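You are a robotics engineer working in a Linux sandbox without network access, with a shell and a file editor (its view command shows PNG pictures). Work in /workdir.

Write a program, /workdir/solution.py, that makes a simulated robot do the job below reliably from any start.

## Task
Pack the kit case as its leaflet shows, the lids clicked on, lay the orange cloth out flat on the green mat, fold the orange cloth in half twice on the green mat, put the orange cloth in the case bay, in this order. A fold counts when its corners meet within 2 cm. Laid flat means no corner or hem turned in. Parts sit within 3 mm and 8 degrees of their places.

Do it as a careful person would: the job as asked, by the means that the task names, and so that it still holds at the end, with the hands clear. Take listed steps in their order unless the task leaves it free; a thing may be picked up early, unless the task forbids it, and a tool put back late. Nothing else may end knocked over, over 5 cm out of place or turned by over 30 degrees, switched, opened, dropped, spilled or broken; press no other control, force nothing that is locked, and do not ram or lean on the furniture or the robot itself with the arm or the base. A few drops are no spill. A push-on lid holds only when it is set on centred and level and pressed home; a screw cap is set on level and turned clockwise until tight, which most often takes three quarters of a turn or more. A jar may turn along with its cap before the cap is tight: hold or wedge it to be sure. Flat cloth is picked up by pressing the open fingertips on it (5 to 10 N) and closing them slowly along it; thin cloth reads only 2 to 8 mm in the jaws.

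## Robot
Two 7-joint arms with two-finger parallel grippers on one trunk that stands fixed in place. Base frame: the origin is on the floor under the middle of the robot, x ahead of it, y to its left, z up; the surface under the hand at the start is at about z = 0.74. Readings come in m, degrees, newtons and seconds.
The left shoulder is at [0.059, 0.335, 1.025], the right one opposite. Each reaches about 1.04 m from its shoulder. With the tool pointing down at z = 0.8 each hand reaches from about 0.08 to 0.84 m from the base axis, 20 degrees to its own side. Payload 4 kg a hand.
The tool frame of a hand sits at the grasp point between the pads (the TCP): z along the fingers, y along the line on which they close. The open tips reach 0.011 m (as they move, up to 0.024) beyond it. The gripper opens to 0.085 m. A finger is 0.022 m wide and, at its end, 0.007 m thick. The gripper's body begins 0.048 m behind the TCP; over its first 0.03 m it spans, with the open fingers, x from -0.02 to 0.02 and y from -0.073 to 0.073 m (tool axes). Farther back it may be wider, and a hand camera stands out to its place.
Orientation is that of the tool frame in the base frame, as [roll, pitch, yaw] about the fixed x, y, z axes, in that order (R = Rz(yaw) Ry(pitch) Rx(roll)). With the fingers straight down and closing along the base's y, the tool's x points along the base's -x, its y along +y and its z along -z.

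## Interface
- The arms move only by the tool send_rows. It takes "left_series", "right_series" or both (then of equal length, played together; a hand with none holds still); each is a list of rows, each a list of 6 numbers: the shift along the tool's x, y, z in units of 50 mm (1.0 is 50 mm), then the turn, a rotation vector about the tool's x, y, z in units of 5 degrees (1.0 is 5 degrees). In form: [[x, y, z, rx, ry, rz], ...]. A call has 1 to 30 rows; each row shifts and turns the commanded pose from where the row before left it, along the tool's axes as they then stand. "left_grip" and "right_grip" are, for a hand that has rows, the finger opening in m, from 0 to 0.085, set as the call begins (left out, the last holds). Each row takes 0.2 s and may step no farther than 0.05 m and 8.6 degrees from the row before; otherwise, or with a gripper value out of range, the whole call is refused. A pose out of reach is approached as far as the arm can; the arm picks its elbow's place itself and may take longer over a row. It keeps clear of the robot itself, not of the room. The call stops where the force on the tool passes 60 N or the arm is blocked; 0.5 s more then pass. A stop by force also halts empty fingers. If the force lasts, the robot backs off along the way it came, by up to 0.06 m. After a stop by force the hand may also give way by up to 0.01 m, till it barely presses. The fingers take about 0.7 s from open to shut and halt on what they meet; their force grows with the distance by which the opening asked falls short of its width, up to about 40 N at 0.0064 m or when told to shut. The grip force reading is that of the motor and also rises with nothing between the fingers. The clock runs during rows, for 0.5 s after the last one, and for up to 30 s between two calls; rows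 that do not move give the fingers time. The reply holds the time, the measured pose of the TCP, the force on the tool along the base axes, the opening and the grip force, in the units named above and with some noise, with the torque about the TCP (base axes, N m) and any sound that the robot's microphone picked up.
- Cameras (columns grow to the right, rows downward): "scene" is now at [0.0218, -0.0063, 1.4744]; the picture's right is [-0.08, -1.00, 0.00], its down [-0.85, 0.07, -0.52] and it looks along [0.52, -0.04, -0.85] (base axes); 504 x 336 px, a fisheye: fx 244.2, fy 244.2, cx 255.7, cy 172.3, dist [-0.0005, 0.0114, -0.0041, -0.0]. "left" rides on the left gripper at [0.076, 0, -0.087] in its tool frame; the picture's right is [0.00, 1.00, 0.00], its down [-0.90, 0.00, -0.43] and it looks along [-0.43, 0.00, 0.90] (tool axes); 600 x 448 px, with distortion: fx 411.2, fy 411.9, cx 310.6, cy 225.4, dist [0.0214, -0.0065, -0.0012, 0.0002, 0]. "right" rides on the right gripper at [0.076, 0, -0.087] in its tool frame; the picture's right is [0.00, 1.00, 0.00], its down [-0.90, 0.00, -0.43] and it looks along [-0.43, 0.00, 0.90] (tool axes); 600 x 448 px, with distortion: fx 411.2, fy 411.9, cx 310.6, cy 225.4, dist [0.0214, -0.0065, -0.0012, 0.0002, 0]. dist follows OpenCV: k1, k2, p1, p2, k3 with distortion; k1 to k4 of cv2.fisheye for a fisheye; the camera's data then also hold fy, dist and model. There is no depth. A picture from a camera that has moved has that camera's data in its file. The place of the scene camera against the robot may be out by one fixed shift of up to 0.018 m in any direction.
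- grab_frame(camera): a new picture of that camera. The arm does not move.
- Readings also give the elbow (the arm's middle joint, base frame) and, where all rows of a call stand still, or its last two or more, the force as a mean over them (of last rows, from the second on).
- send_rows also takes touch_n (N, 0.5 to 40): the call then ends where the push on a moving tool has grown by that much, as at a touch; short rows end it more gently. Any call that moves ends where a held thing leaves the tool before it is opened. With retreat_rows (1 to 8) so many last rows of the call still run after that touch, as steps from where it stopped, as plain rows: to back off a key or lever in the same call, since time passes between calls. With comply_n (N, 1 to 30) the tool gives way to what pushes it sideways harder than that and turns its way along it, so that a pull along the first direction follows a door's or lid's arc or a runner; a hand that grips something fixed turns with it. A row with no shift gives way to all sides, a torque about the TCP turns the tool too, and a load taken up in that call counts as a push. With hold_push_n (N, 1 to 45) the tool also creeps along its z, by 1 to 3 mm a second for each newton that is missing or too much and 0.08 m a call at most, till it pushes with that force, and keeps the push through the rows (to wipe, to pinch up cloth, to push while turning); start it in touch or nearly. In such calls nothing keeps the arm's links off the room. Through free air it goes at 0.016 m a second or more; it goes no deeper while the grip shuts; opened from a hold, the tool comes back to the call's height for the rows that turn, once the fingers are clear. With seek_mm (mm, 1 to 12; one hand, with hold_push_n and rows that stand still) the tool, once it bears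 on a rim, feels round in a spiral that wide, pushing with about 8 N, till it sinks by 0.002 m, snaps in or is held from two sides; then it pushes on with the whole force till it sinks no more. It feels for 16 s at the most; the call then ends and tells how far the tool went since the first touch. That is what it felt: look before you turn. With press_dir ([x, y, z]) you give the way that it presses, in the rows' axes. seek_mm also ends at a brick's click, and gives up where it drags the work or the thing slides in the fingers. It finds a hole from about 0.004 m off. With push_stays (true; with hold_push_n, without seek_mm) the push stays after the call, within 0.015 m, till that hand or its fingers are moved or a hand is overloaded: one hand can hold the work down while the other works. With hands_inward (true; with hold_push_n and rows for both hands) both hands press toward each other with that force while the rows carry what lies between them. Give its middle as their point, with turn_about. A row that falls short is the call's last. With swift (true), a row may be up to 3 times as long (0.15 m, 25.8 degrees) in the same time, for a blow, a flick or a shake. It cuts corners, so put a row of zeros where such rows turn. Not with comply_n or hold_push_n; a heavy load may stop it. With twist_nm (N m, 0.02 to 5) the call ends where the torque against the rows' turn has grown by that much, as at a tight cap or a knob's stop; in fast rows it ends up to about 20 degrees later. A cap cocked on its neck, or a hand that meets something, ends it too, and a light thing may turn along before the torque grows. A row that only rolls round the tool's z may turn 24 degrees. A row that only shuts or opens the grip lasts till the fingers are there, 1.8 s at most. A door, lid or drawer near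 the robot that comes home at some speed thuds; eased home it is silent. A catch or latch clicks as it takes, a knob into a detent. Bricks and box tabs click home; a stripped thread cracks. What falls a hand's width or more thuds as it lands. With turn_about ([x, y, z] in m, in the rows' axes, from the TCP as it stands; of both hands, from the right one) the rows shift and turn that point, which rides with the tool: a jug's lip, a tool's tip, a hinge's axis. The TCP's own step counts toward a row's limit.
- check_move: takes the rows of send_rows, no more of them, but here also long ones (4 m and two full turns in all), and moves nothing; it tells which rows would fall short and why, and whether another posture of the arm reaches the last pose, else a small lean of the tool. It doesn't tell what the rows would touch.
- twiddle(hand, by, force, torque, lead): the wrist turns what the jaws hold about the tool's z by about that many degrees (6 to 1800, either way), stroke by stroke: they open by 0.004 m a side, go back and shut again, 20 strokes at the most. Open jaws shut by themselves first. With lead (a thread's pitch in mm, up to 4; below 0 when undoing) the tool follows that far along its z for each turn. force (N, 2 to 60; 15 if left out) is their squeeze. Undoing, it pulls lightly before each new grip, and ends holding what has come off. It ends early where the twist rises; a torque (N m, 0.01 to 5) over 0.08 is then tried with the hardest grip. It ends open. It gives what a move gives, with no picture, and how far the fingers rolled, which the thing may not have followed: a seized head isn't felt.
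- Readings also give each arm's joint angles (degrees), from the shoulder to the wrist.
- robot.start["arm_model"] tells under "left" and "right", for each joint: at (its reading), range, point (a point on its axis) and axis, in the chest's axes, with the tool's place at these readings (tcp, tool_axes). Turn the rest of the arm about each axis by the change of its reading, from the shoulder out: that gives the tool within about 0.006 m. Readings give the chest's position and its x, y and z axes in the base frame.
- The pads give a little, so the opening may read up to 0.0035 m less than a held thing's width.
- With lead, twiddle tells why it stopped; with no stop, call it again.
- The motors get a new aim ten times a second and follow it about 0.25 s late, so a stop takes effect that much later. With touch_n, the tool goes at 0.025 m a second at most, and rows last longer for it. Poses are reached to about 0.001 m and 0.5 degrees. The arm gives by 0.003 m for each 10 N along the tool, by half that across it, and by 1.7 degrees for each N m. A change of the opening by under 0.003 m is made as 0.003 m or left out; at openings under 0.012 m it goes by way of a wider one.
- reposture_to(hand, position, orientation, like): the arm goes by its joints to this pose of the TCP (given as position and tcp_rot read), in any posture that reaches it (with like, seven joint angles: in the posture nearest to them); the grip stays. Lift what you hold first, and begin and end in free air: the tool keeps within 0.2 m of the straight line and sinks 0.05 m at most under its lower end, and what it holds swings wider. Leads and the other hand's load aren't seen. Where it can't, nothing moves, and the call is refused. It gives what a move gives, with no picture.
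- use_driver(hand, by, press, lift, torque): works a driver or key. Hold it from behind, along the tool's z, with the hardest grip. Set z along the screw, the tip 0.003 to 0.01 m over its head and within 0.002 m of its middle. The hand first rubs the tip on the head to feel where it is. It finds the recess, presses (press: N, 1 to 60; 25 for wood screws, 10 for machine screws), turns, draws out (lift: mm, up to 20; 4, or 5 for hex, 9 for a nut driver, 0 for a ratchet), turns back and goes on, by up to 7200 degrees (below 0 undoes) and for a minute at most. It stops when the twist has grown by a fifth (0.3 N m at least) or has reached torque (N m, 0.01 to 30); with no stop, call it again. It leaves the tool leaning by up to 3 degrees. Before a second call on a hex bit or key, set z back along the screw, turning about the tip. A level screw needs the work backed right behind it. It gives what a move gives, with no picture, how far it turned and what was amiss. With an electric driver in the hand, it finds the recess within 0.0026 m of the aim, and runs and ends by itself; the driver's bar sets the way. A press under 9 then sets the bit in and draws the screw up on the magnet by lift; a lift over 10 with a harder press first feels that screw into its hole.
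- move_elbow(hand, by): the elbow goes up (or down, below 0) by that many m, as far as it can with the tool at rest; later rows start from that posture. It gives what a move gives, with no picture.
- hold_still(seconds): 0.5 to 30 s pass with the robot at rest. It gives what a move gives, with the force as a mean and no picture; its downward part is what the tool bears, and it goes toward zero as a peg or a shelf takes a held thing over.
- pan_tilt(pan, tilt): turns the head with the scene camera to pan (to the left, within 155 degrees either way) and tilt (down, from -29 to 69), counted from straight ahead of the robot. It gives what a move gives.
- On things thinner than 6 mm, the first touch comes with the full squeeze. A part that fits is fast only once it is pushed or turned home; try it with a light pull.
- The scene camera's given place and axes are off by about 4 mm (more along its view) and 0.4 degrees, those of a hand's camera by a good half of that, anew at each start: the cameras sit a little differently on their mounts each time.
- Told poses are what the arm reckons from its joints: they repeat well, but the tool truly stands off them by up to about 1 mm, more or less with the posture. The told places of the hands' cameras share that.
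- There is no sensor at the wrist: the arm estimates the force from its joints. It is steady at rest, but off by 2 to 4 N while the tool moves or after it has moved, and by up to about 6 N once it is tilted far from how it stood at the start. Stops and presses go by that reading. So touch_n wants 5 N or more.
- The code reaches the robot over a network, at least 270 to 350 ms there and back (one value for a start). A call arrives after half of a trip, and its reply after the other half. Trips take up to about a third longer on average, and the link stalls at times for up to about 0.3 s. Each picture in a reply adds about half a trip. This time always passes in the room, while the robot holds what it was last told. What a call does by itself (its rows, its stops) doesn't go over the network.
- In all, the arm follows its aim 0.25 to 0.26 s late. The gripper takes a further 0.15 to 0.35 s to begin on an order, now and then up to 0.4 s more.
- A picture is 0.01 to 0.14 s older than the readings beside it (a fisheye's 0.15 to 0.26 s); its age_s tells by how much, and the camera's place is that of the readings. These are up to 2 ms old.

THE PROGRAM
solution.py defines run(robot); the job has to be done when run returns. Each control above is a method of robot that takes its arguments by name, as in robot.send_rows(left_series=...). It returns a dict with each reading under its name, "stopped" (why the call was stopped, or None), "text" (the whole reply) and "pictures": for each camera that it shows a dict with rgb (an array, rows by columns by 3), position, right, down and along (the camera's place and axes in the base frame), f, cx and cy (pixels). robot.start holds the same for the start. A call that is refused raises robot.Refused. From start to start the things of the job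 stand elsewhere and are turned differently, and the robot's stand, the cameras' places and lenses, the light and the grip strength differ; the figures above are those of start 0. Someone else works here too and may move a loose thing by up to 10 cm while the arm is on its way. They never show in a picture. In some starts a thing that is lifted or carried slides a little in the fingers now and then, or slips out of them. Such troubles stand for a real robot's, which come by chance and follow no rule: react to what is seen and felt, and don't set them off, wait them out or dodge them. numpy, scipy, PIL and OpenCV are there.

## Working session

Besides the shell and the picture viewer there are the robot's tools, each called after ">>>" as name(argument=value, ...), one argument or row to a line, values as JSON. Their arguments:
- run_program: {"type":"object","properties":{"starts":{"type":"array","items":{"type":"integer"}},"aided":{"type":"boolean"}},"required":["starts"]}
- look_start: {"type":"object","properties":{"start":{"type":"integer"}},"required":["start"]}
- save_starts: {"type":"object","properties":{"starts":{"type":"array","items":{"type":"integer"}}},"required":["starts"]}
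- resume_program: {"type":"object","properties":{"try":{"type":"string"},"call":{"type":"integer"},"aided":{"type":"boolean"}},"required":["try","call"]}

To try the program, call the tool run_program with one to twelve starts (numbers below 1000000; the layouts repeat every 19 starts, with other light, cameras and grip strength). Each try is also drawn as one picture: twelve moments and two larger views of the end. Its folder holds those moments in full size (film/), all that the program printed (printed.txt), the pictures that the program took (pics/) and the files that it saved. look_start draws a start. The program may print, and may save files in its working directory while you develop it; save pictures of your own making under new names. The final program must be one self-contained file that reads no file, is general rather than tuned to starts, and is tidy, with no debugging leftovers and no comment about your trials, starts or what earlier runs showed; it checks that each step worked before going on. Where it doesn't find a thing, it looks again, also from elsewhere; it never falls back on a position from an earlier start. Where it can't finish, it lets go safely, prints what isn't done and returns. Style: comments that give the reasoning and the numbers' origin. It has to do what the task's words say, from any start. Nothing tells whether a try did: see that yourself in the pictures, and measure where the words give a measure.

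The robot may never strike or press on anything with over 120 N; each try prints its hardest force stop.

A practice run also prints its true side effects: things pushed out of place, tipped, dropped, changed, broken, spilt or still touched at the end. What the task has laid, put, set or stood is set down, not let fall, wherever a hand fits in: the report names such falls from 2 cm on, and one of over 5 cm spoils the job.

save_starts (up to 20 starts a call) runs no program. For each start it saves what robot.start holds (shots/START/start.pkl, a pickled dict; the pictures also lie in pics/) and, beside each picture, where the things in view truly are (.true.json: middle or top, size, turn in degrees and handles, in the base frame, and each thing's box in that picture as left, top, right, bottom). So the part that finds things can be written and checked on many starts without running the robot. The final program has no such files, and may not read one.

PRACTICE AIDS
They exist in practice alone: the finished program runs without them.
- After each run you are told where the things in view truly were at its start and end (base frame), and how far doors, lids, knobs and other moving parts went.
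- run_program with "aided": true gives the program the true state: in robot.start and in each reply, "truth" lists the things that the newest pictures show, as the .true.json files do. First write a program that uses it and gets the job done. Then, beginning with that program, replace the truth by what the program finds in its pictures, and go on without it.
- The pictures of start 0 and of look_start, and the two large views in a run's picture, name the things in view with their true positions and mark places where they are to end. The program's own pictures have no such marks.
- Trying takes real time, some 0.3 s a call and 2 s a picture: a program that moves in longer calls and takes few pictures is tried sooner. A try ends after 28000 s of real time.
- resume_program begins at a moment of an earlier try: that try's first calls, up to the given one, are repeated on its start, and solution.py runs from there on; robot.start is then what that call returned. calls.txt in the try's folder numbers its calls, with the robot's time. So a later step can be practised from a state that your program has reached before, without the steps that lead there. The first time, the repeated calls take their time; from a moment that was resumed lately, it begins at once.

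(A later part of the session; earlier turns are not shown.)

```bash
cd /workdir && wc -l src/*.py dev/*.py && ls runs | tail -20
```

```text
    63 src/00_head.py
   169 src/10_motion.py
   247 src/20_vision.py
   200 src/25_things.py
    75 src/28_eyes.py
   241 src/30_kit.py
   107 src/35_outline.py
   421 src/40_cloth.py
    27 src/90_main.py
    17 dev/b1.py
    20 dev/cl.py
    21 dev/ds.py
    19 dev/heaps.py
    33 dev/hook.py
    22 dev/kin.py
    64 dev/lib0.py
    49 dev/lib1.py
    28 dev/lib2.py
    17 dev/mk.py
    45 dev/mock.py
    16 dev/mont.py
     8 dev/pre.py
    40 dev/t.py
    20 dev/t1.py
     6 dev/t10.py
    29 dev/t11.py
    11 dev/t12.py
    15 dev/t13.py
    13 dev/t14.py
    11 dev/t2.py
    19 dev/t3.py
    12 dev/t4.py
    21 dev/t5.py
    19 dev/t6.py
    12 dev/t7.py
    25 dev/t8.py
    24 dev/t9.py
    12 dev/vw.py
    40 dev/x0.py
    29 dev/x1.py
    12 dev/x10.py
    10 dev/x11.py
    12 dev/x12.py
     9 dev/x13.py
    19 dev/x14.py
    19 dev/x15.py
    14 dev/x16.py
    29 dev/x2.py
    25 dev/x3.py
    15 dev/x4.py
    30 dev/x5.py
    10 dev/x6.py
    20 dev/x7.py
    22 dev/x8.py
     9 dev/x9.py
    20 dev/y1.py
    51 dev/y2.py
    19 dev/y3.py
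     8 dev/y4.py
    24 dev/y5.py
    15 dev/y6.py
    26 dev/y7.py
  2685 total
031_start20
032_start20
033_start38
033_start39
033_start40
033_start41
033_start42
033_start43
033_start44
033_start45
033_start46
033_start47
033_start48
033_start49
034_start20
035_start20
036_start44
037_start20
038_start20
039_start44
```

```bash
cd /workdir && cat src/00_head.py src/10_motion.py
```

```text
"""Pack the kit case, then lay the cloth flat, fold it twice and stow it in the case's bay.

Lengths are in metres, angles in degrees, all in the base frame.  The sizes of the things are
those of this kit and this cloth; where they are is always taken from the pictures.
"""
import contextlib
import functools
import itertools
from collections import namedtuple

import cv2
import numpy as np
from scipy.ndimage import gaussian_filter1d, maximum_filter1d
from scipy.optimize import least_squares
from scipy.spatial.transform import Rotation

TABLE = 0.74                                # height of the bench and of the thin mat on it
HANDS = ('left', 'right')
SIDE = {'left': 1, 'right': -1}


class Trouble(Exception):
    """A step did not go as meant; whoever catches this looks again and repeats it."""


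def vec(*values):
    return np.array(values, float)


def norm(v):
    return np.linalg.norm(v, axis=-1)


def unit(v):
    return v / max(norm(v), 1e-9)


def heading(angle):
    return vec(np.cos(np.radians(angle)), np.sin(np.radians(angle)))


def bearing(v):
    return np.degrees(np.arctan2(v[1], v[0]))


def wrap(angle, period=360):
    return (angle + period / 2) % period - period / 2


def turned(points, angle):
    c, s = heading(angle)
    return np.asarray(points) @ np.array([[c, s], [-s, c]])


def at_height(points, z):
    points = np.asarray(points, float)
    return np.concatenate([points, np.broadcast_to(z, points.shape[:-1])[..., None]], -1)


def circle(radius, count=36):
    return radius * heading(np.arange(count) * 360 / count).T


# ---------------------------------------------------------------------------------- motion
# A pose is (x, y, z, yaw, lean x, lean y).  x, y, z is the end of the shut fingers.  The hand
# camera stands out toward yaw + 180 and the jaws close along yaw + 90.  The lean tips the
# fingers from straight down toward that horizontal direction, by its length in degrees.

TIP = 0.024                                 # the shut fingertips beyond the TCP
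WRIST = 0.3335                              # fingertips to wrist centre, from the arm model
ARM = 0.26, 0.715                           # shoulder to wrist: the elbow allows 0.23 to 0.735
SHOULDER = {hand: vec(0.059, 0.335 * SIDE[hand], 1.025) for hand in HANDS}
FINGERS_DOWN = np.diag([-1.0, 1.0, -1.0])
WIDE = 0.085
ROW_TIME = 0.2
ELBOW_UP = [0, 15, 0, 90, 0, 70, 0]         # the posture with every roll joint in mid-range


def pose(xy, z, yaw, lean=(0, 0)):
    return vec(xy[0], xy[1], z, yaw, lean[0], lean[1])


def shifted(p, xy=(0, 0), z=0.0):
    return p + vec(xy[0], xy[1], z, 0, 0, 0)


def tool_frame(p):
    """The TCP's place and axes at a pose."""
    turn = Rotation.from_rotvec([p[5], -p[4], 0], degrees=True) \
        * Rotation.from_euler('z', p[3], degrees=True)
    axes = turn.as_matrix() @ FINGERS_DOWN
    return p[:3] - TIP * axes[:, 2], axes


def stretch_of(hand, p):
    return norm(p[:3] - WRIST * tool_frame(p)[1][:, 2] - SHOULDER[hand])


def reachable(hand, p, along=None):
    """The pose, leant from or to the shoulder (or along a given line) till the arm gets there."""
    p = p.copy()
    away = unit((p[:3] - SHOULDER[hand])[:2])
    if along is not None:
        away = along * np.sign(along @ away)
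    for _ in range(100):
        stretch = stretch_of(hand, p)
        if ARM[0] <= stretch <= ARM[1]:
            break
        p[4:] += 0.5 * away * np.sign(stretch - ARM[1])
    return p


def yaw_room(hand, p):
    """Degrees left before the last joint ends, which it does with the camera under the forearm."""
    middle = 180 * SIDE[hand] + bearing(p[:3] - SHOULDER[hand])
    return 170 - abs(p[3] - middle)


def rows_between(a, b, speed):
    """How many rows a move takes at that speed and at 8 degrees a row, just under the limit."""
    step = b - a
    travel = norm(step[:3]) + TIP * np.radians(norm(step[4:]))
    return max(travel / (speed * ROW_TIME), (abs(step[3]) + norm(step[4:])) / 8)


class Arms:
    """Moves the hands through poses.  Rows are worked out from the pose last read."""

    def __init__(self, robot):
        self.robot = robot
        self.readings = dict(robot.start)
        self.yaw = {hand: 0.0 for hand in HANDS}

    def frame(self, hand):
        turn = Rotation.from_euler('xyz', self.readings[hand + '_tcp_rot'], degrees=True)
        return vec(*self.readings[hand + '_position']), turn.as_matrix()

    def pose(self, hand):
        tcp, axes = self.frame(hand)
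        lean = unit(axes[:2, 2]) * np.degrees(np.arccos(np.clip(-axes[2, 2], -1, 1)))
        upright = Rotation.from_rotvec([-lean[1], lean[0], 0], degrees=True).as_matrix() @ axes
        yaw = self.yaw[hand] + wrap(bearing(-upright[:, 0]) - self.yaw[hand])
        return vec(*(tcp + TIP * axes[:, 2]), yaw, *lean)

    def width(self, hand):
        return self.readings[hand + '_grip_width']

    def push(self, hand):
        return vec(*self.readings[hand + '_contact_force'])

    def call(self, control, **arguments):
        try:
            reply = getattr(self.robot, control)(**arguments)
        except self.robot.Refused as refusal:
            raise Trouble(f'{control} was refused: {refusal}') from refusal
        self.readings.update(reply)
        return reply

    def play(self, paths, grips=None, **options):
        """One row per pose.  Any stop but the touch that was asked for is trouble."""
        series = {}
        for hand, path in paths.items():
            frames = [self.frame(hand)] + [tool_frame(p) for p in path]
            series[hand] = [
                [*(axes.T @ (next_tcp - tcp) / 0.05).round(6).tolist(),
                 *(Rotation.from_matrix(axes.T @ next_axes).as_rotvec(degrees=True) / 5)
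                 .round(6).tolist()]
                for (tcp, axes), (next_tcp, next_axes) in zip(frames, frames[1:])]
        opening = {hand + '_grip': float(width) for hand, width in (grips or {}).items()}
        count = len(path)
        for first in range(0, count, 20):       # 20 rows turn less than half way round
            rows = {hand + '_series': series[hand][first:first + 20] for hand in paths}
            reply = self.call('send_rows', **rows, **opening, **options)
            opening = {}
            for hand in paths:
                self.yaw[hand] = self.pose(hand)[3]
            if reply['stopped']:
                if 'seek_mm' in options or 'as much as was asked' in reply['stopped']:
                    return reply
                raise Trouble(reply['stopped'])
            if 'out of reach' in reply['text']:
                raise Trouble('a hand fell short of its pose')
        return reply

    def move(self, targets, grips=None, speed=0.2, settle=0, **options):
        """Straight to the targets; then so many still rows."""
        starts = {hand: self.pose(hand) for hand in targets}
        count = max(1, *(rows_between(starts[hand], targets[hand], speed) for hand in targets))
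        shares = [*np.linspace(0, 1, int(np.ceil(count)) + 1)[1:], *[1] * settle]
        paths = {hand: [starts[hand] + share * (targets[hand] - starts[hand]) for share in shares]
                 for hand in targets}
        return self.play(paths, grips, **options)

    def go(self, hand, target, grip=None, **options):
        return self.move({hand: target}, None if grip is None else {hand: grip}, **options)

    def hold(self, grips, rows=1, **options):
        """Set the fingers with the hands standing still.  A gripper may be late to begin, so wait
        till each has come to its opening or squeezes something.
        """
        ways = {hand: np.sign(width - self.width(hand)) for hand, width in grips.items()}
        for order in (grips, None, None, None):
            self.play({hand: [self.pose(hand)] * rows for hand in grips}, order, **options)
            if all((width - self.width(hand)) * ways[hand] < 0.002 or self.readings[hand + '_finger_force'] > 8
                   for hand, width in grips.items()):
                break

    def rise(self, hands, z, **options):
        """Straight up to a height, if not there yet."""
        poses = {hand: self.pose(hand) for hand in hands}
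        targets = {hand: reachable(hand, shifted(p, z=z - p[2]))
                   for hand, p in poses.items() if p[2] < z - 0.002}
        if targets:
            self.move(targets, **options)

    @staticmethod
    def rest(hand):
        """Beside the work, high above it and out of the other arm's way."""
        return pose((0.40, 0.40 * SIDE[hand]), 1.0, 180 * SIDE[hand])

    def park(self, hands):
        self.rise(hands, 0.88)
        self.move({hand: self.rest(hand) for hand in hands}, {hand: WIDE for hand in hands})

    def unwind(self, hand):
        """To the resting pose by the joints, which also puts the elbow in its best place."""
        tcp, _ = tool_frame(self.rest(hand))
        self.call('reposture_to', hand=hand, position=tcp.tolist(), orientation=[180, 0, 0],
                  like=ELBOW_UP)
        self.yaw[hand] = 180.0 * SIDE[hand]
```

```bash
cd /workdir && cat src/35_outline.py src/90_main.py dev/hook.py dev/mk.py
```

```text
# ---------------------------------------------------------------------------------- the cloth's outline

CLOTH = vec(0.351, 0.253)

# inward: the bearing of the corner's bisector.  index: its place along the outline.
Corner = namedtuple('Corner', 'xy inward score index')
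# inward: the bearing from the hem's middle into the cloth.  size: the cloth that way, and across.
Hem = namedtuple('Hem', 'xy inward size score')
# yaw: that of the long side.  flaw: how far the outline and the rectangle are apart at the worst.
Sheet = namedtuple('Sheet', 'xy yaw size flaw')


class Outline:
    """The cloth from above, as a closed line with a point every millimetre."""

    def __init__(self, views, masks, plan, z=TABLE):
        # Each spot is taken from the camera most nearly above it: folds stand up from the bench.
        seen = np.array([plan.of(view, view.clear, z) > 0.99 for view in views])
        nearest = np.argmin([norm(plan.xy - view.origin[:2]) for view in views] + 9.0 * ~seen, 0)
        share = np.choose(nearest, [plan.of(view, mask, z) for view, mask in zip(views, masks)])
        self.shade = np.choose(nearest, [plan.of(view, np.log(view.value + 0.02), z) for view in views])
        mask = cv2.morphologyEx((share > 0.5).astype(np.uint8), cv2.MORPH_CLOSE, plan.disc(0.002))
        contours = cv2.findContours(mask, cv2.RETR_EXTERNAL, cv2.CHAIN_APPROX_NONE)[0]
        contour = max(contours, key=cv2.contourArea, default=None)
        self.area = 0 if contour is None else cv2.contourArea(contour) * plan.step ** 2
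        if self.area < 0.025 ** 2:
            raise Trouble('the cloth is not in view')
        self.plan, self.mask = plan, cv2.drawContours(0 * mask, [contour], 0, 1, -1)
        self.middle = plan.xy[self.mask > 0].mean(0)
        line = gaussian_filter1d(plan.place(contour[:, 0]), 0.001 / plan.step, axis=0, mode='wrap')
        run = np.cumsum(norm(line - np.roll(line, 1, 0)))
        self.points = np.stack([np.interp(np.arange(0, run[-1], 0.001), run, values, period=run[-1])
                                for values in line.T], 1)
        well_seen = cv2.erode(seen.any(0).astype(np.uint8), plan.disc(0.003), borderValue=0)
        self.cut_off = self.at(well_seen, self.points) < 0.5

    def at(self, image, points):
        return View.sample(image, self.plan.cell(points).reshape(1, -1, 2)).reshape(points.shape[:-1])

    def stretch(self, first, last):
        count = len(self.points)
        return self.points[(first + np.arange((last - first) % count + 1)) % count]

    def corners(self):
        """Points where two straight hems meet, best first.

        A fold also makes a point in the outline, but mostly a blunt one with curved sides, shaded
        where it stands up.  The cloth's own corners are square, sharp and evenly lit.
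        """
        before, after = (np.roll(self.points, shift, 0) - self.points for shift in (14, -14))
        pointed = (before * after).sum(1) / (norm(before) * norm(after) + 1e-9)
        pointed[self.at(self.mask, self.points + (before + after) / 4) < 0.5] = -1
        peaks = (pointed == maximum_filter1d(pointed, 21, mode='wrap')) & (pointed > -0.75)
        found = []
        for index in np.flatnonzero(peaks & ~maximum_filter1d(self.cut_off, 21, mode='wrap')):
            tip, middles, ways, wobble = self.points[index], [], [], 0
            for hem in (self.stretch(index - 22, index - 4), self.stretch(index + 4, index + 22)):
                _, spread, axes = np.linalg.svd(hem - hem.mean(0))
                middles.append(hem.mean(0))
                ways.append(axes[0] * np.sign(axes[0] @ (hem.mean(0) - tip)))
                wobble += spread[1] / np.sqrt(len(hem)) / 2
            angle, inward = abs(wrap(bearing(ways[0]) - bearing(ways[1]))), bearing(ways[0] + ways[1])
            runs = np.linalg.lstsq(np.stack([ways[0], -ways[1]], 1), middles[1] - middles[0], rcond=None)[0]
            meeting = middles[0] + runs[0] * ways[0]
            blunt = norm(self.stretch(index - 6, index + 6) - meeting).min()
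            fan = heading(inward + np.linspace(-0.33, 0.33, 7) * angle).T
            uneven = self.at(self.shade, tip + np.linspace(0.006, 0.028, 8)[:, None, None] * fan).std()
            misses = vec((angle - 88) / 22, wobble / 0.0005, max(blunt - 0.0015, 0) / 0.002, uneven / 0.06)
            found.append(Corner(meeting if blunt < 0.004 else tip, inward, 4 / (4 + misses @ misses), index))
        return sorted(found, key=lambda corner: -corner.score)

    def between(self, a, b):
        """The shorter way along the outline between two corners: x along its chord, y inward."""
        line = min(self.stretch(a.index, b.index), self.stretch(b.index, a.index), key=len)
        return turned(line - line[0], -bearing(line[-1] - line[0]))

    def hems(self):
        """The sides that lie whole: straight, with the two next to them the right way apart."""
        for a, b in itertools.permutations(self.corners(), 2):
            line = self.stretch(a.index, b.index)
            if not 0.2 < len(line) * 0.001 < norm(a.xy - b.xy) / 0.93:
                continue
            line = line[30:-30]                 # the corners themselves may be curled
            inward = wrap(bearing(line[-1] - line[0]) + 90)
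            depth, along = turned(self.points - line.mean(0), -inward).T
            sides = along[(depth > 0.025) & (depth < 0.08)]
            middle = (sides.min() + sides.max()) / 2 if len(sides) else 0
            for size in (CLOTH, CLOTH[::-1]):
                if depth.max() > 0.7 * size[0] and abs(abs(sides - middle) - size[1] / 2).max() < 0.009:
                    yield Hem(line.mean(0) + middle * heading(inward + 90), inward, size, a.score * b.score)

    def sheet(self):
        """The rectangle that most of the outline follows."""
        def outside(values):
            return (abs(turned(self.points - values[:2], -values[2])) - values[3:] / 2).max(1)

        middle, size, yaw = cv2.minAreaRect(self.points.astype(np.float32))
        values = least_squares(outside, [*middle, yaw, *size], loss='soft_l1', f_scale=0.001,
                               x_scale=[1, 1, 400, 1, 1]).x
        xy, yaw, size = values[:2], values[2], values[3:]
        gaps = norm(xy + turned(rectangle(size), yaw)[:, None] - self.points).min(1)
        flaw = max(abs(outside(values)).max(), gaps.max())
        if size[1] > size[0]:
            yaw, size = yaw + 90, size[::-1]
        return Sheet(xy, wrap(yaw, 180), size, flaw)


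# ---------------------------------------------------------------------------------- the job

def run(robot):
    arms = Arms(robot)
    eyes = Eyes(arms)
    to_do = ['pack the kit', 'lay the cloth flat, fold it twice and put it in the bay']
    try:
        for hand in HANDS:
            arms.unwind(hand)
        mat, case, view = eyes.find_work()
        for hand in HANDS:
            mat = eyes.calibrate(hand, mat)
        kit = Kit(arms, eyes, case, view)
        kit.pack()
        to_do.pop(0)
        say('NOTE', 'PACKED')
        Cloth(arms, eyes, mat, kit.case).finish()
        to_do.pop(0)
    except Trouble as trouble:
        say('END', trouble)
        print(f'Stopped because {trouble}.  Not done: {"; ".join(to_do)}.')
    with contextlib.suppress(Trouble):
        arms.park(HANDS)
    if not to_do:
        print('The kit is packed and the folded cloth lies in the bay.')




# ---- development hook (never in the final program)
import time as _t
_out=open('log.txt','w',buffering=1); _t0=_t.time(); TRUTH={}; _n=[0]
_troubles=[0]; MAX_TROUBLES=7; MAX_REAL=3600
def say(*a):
    print(*a,file=_out)
    if a and a[0]=='TROUBLE':
        _troubles[0]+=1
        if _troubles[0]>=MAX_TROUBLES: raise SystemExit('too many troubles')
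_KNOWN=['clock','chest position','chest axes','head pan, tilt']+[h+'_'+k for h in HANDS for k in['position','tcp_rot','contact_force','moment','grip_width','finger_force','joint angles','elbow','mean force']]+['stops so far']
import os as _os
_last=[None]
def _pic(): return max(_os.listdir('pics'))[:-4]
_call=Arms.call
def _logged(self,control,**a):
    try: r=_call(self,control,**a)
    except Trouble as e: say('REFUSED',e); raise
    _n[0]+=1
    if _t.time()-_t0>MAX_REAL: say('END','real time up'); raise SystemExit('time')
    for t in r.get('truth',[]) or []:
        o=TRUTH.get(t['name']); TRUTH[t['name']]=t
        if 'tilt' in t and (not o or t['centre']!=o['centre'] and norm(vec(*t['centre'])-o['centre'])>.0015 or abs(t['tilt']-o['tilt'])>1) and any(k in t['name'] for k in('pot','pusher','kit case')): say('TRUTH',t['name'],t['centre'],'tilt',t['tilt'],'yaw',t['yaw'])
    if control=='grab_frame':
        t=TRUTH.get('orange cloth'); c=(t['own_corners'],t['lies_open'],t['top_z']) if t else (); say(_n[0],'pic',a['camera'],_pic(),*(c if c!=_last[0] else ())); _last[0]=c; return r
    extra=[l[:220] for l in r['text'].split('\n') if l.split(':')[0] not in _KNOWN and 'allow a turn' not in l]
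    opt={k:v for k,v in a.items() if 'series' not in k and 'grip' not in k and k not in('position','orientation','like')}
    for h in HANDS:
        if h+'_series' in a or a.get('hand')==h:
            p=self.pose(h); say(_n[0],h[0],*['%.4f'%v for v in p[:3]],*['%.0f'%v for v in p[3:]],'F',*r[h+'_contact_force'],'w',r[h+'_grip_width'],r[h+'_finger_force'],'q',*[int(v) for v in r[h+'_joint angles']],'t',r['clock'],round(_t.time()-_t0),opt or '',extra or ''); extra=None
    return r
Arms.call=_logged
# dev/mk.py RUN ['body'] : solution.py that goes on with the cloth from a moment of RUN
exec(open('/workdir/dev/t.py').read())
open('/workdir/solution.py','w').write('build failed')
run_=sys.argv[1]; body=sys.argv[2] if len(sys.argv)>2 else 'c.finish()'
body=open(body).read().replace('\n','\n    ') if body.endswith('.py') else body
cache='/workdir/dev/fixes.json'; F=json.load(open(cache)) if os.path.exists(cache) else {}
st=run_.split('start')[1]
if st not in F: F[st]={h:runfix(run_,h).tolist() for h in HANDS}; json.dump(F,open(cache,'w'))
case=layout(int(st))['kit case'][:2]; mat=case-(.06,.365)
src=''.join(open(f).read() for f in sorted(glob.glob('/workdir/src/[0-8]*.py')))+open('/workdir/dev/hook.py').read()+open('/workdir/dev/pre.py').read()
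src+=f'''
def run(robot):
    arms,eyes,c=setup(robot,{mat.round(4).tolist()})
    for h,f in {F[st]}.items(): eyes.fix[h]=vec(*f)
    {body}
'''
open('/workdir/solution.py','w').write(src); print(mat)
```

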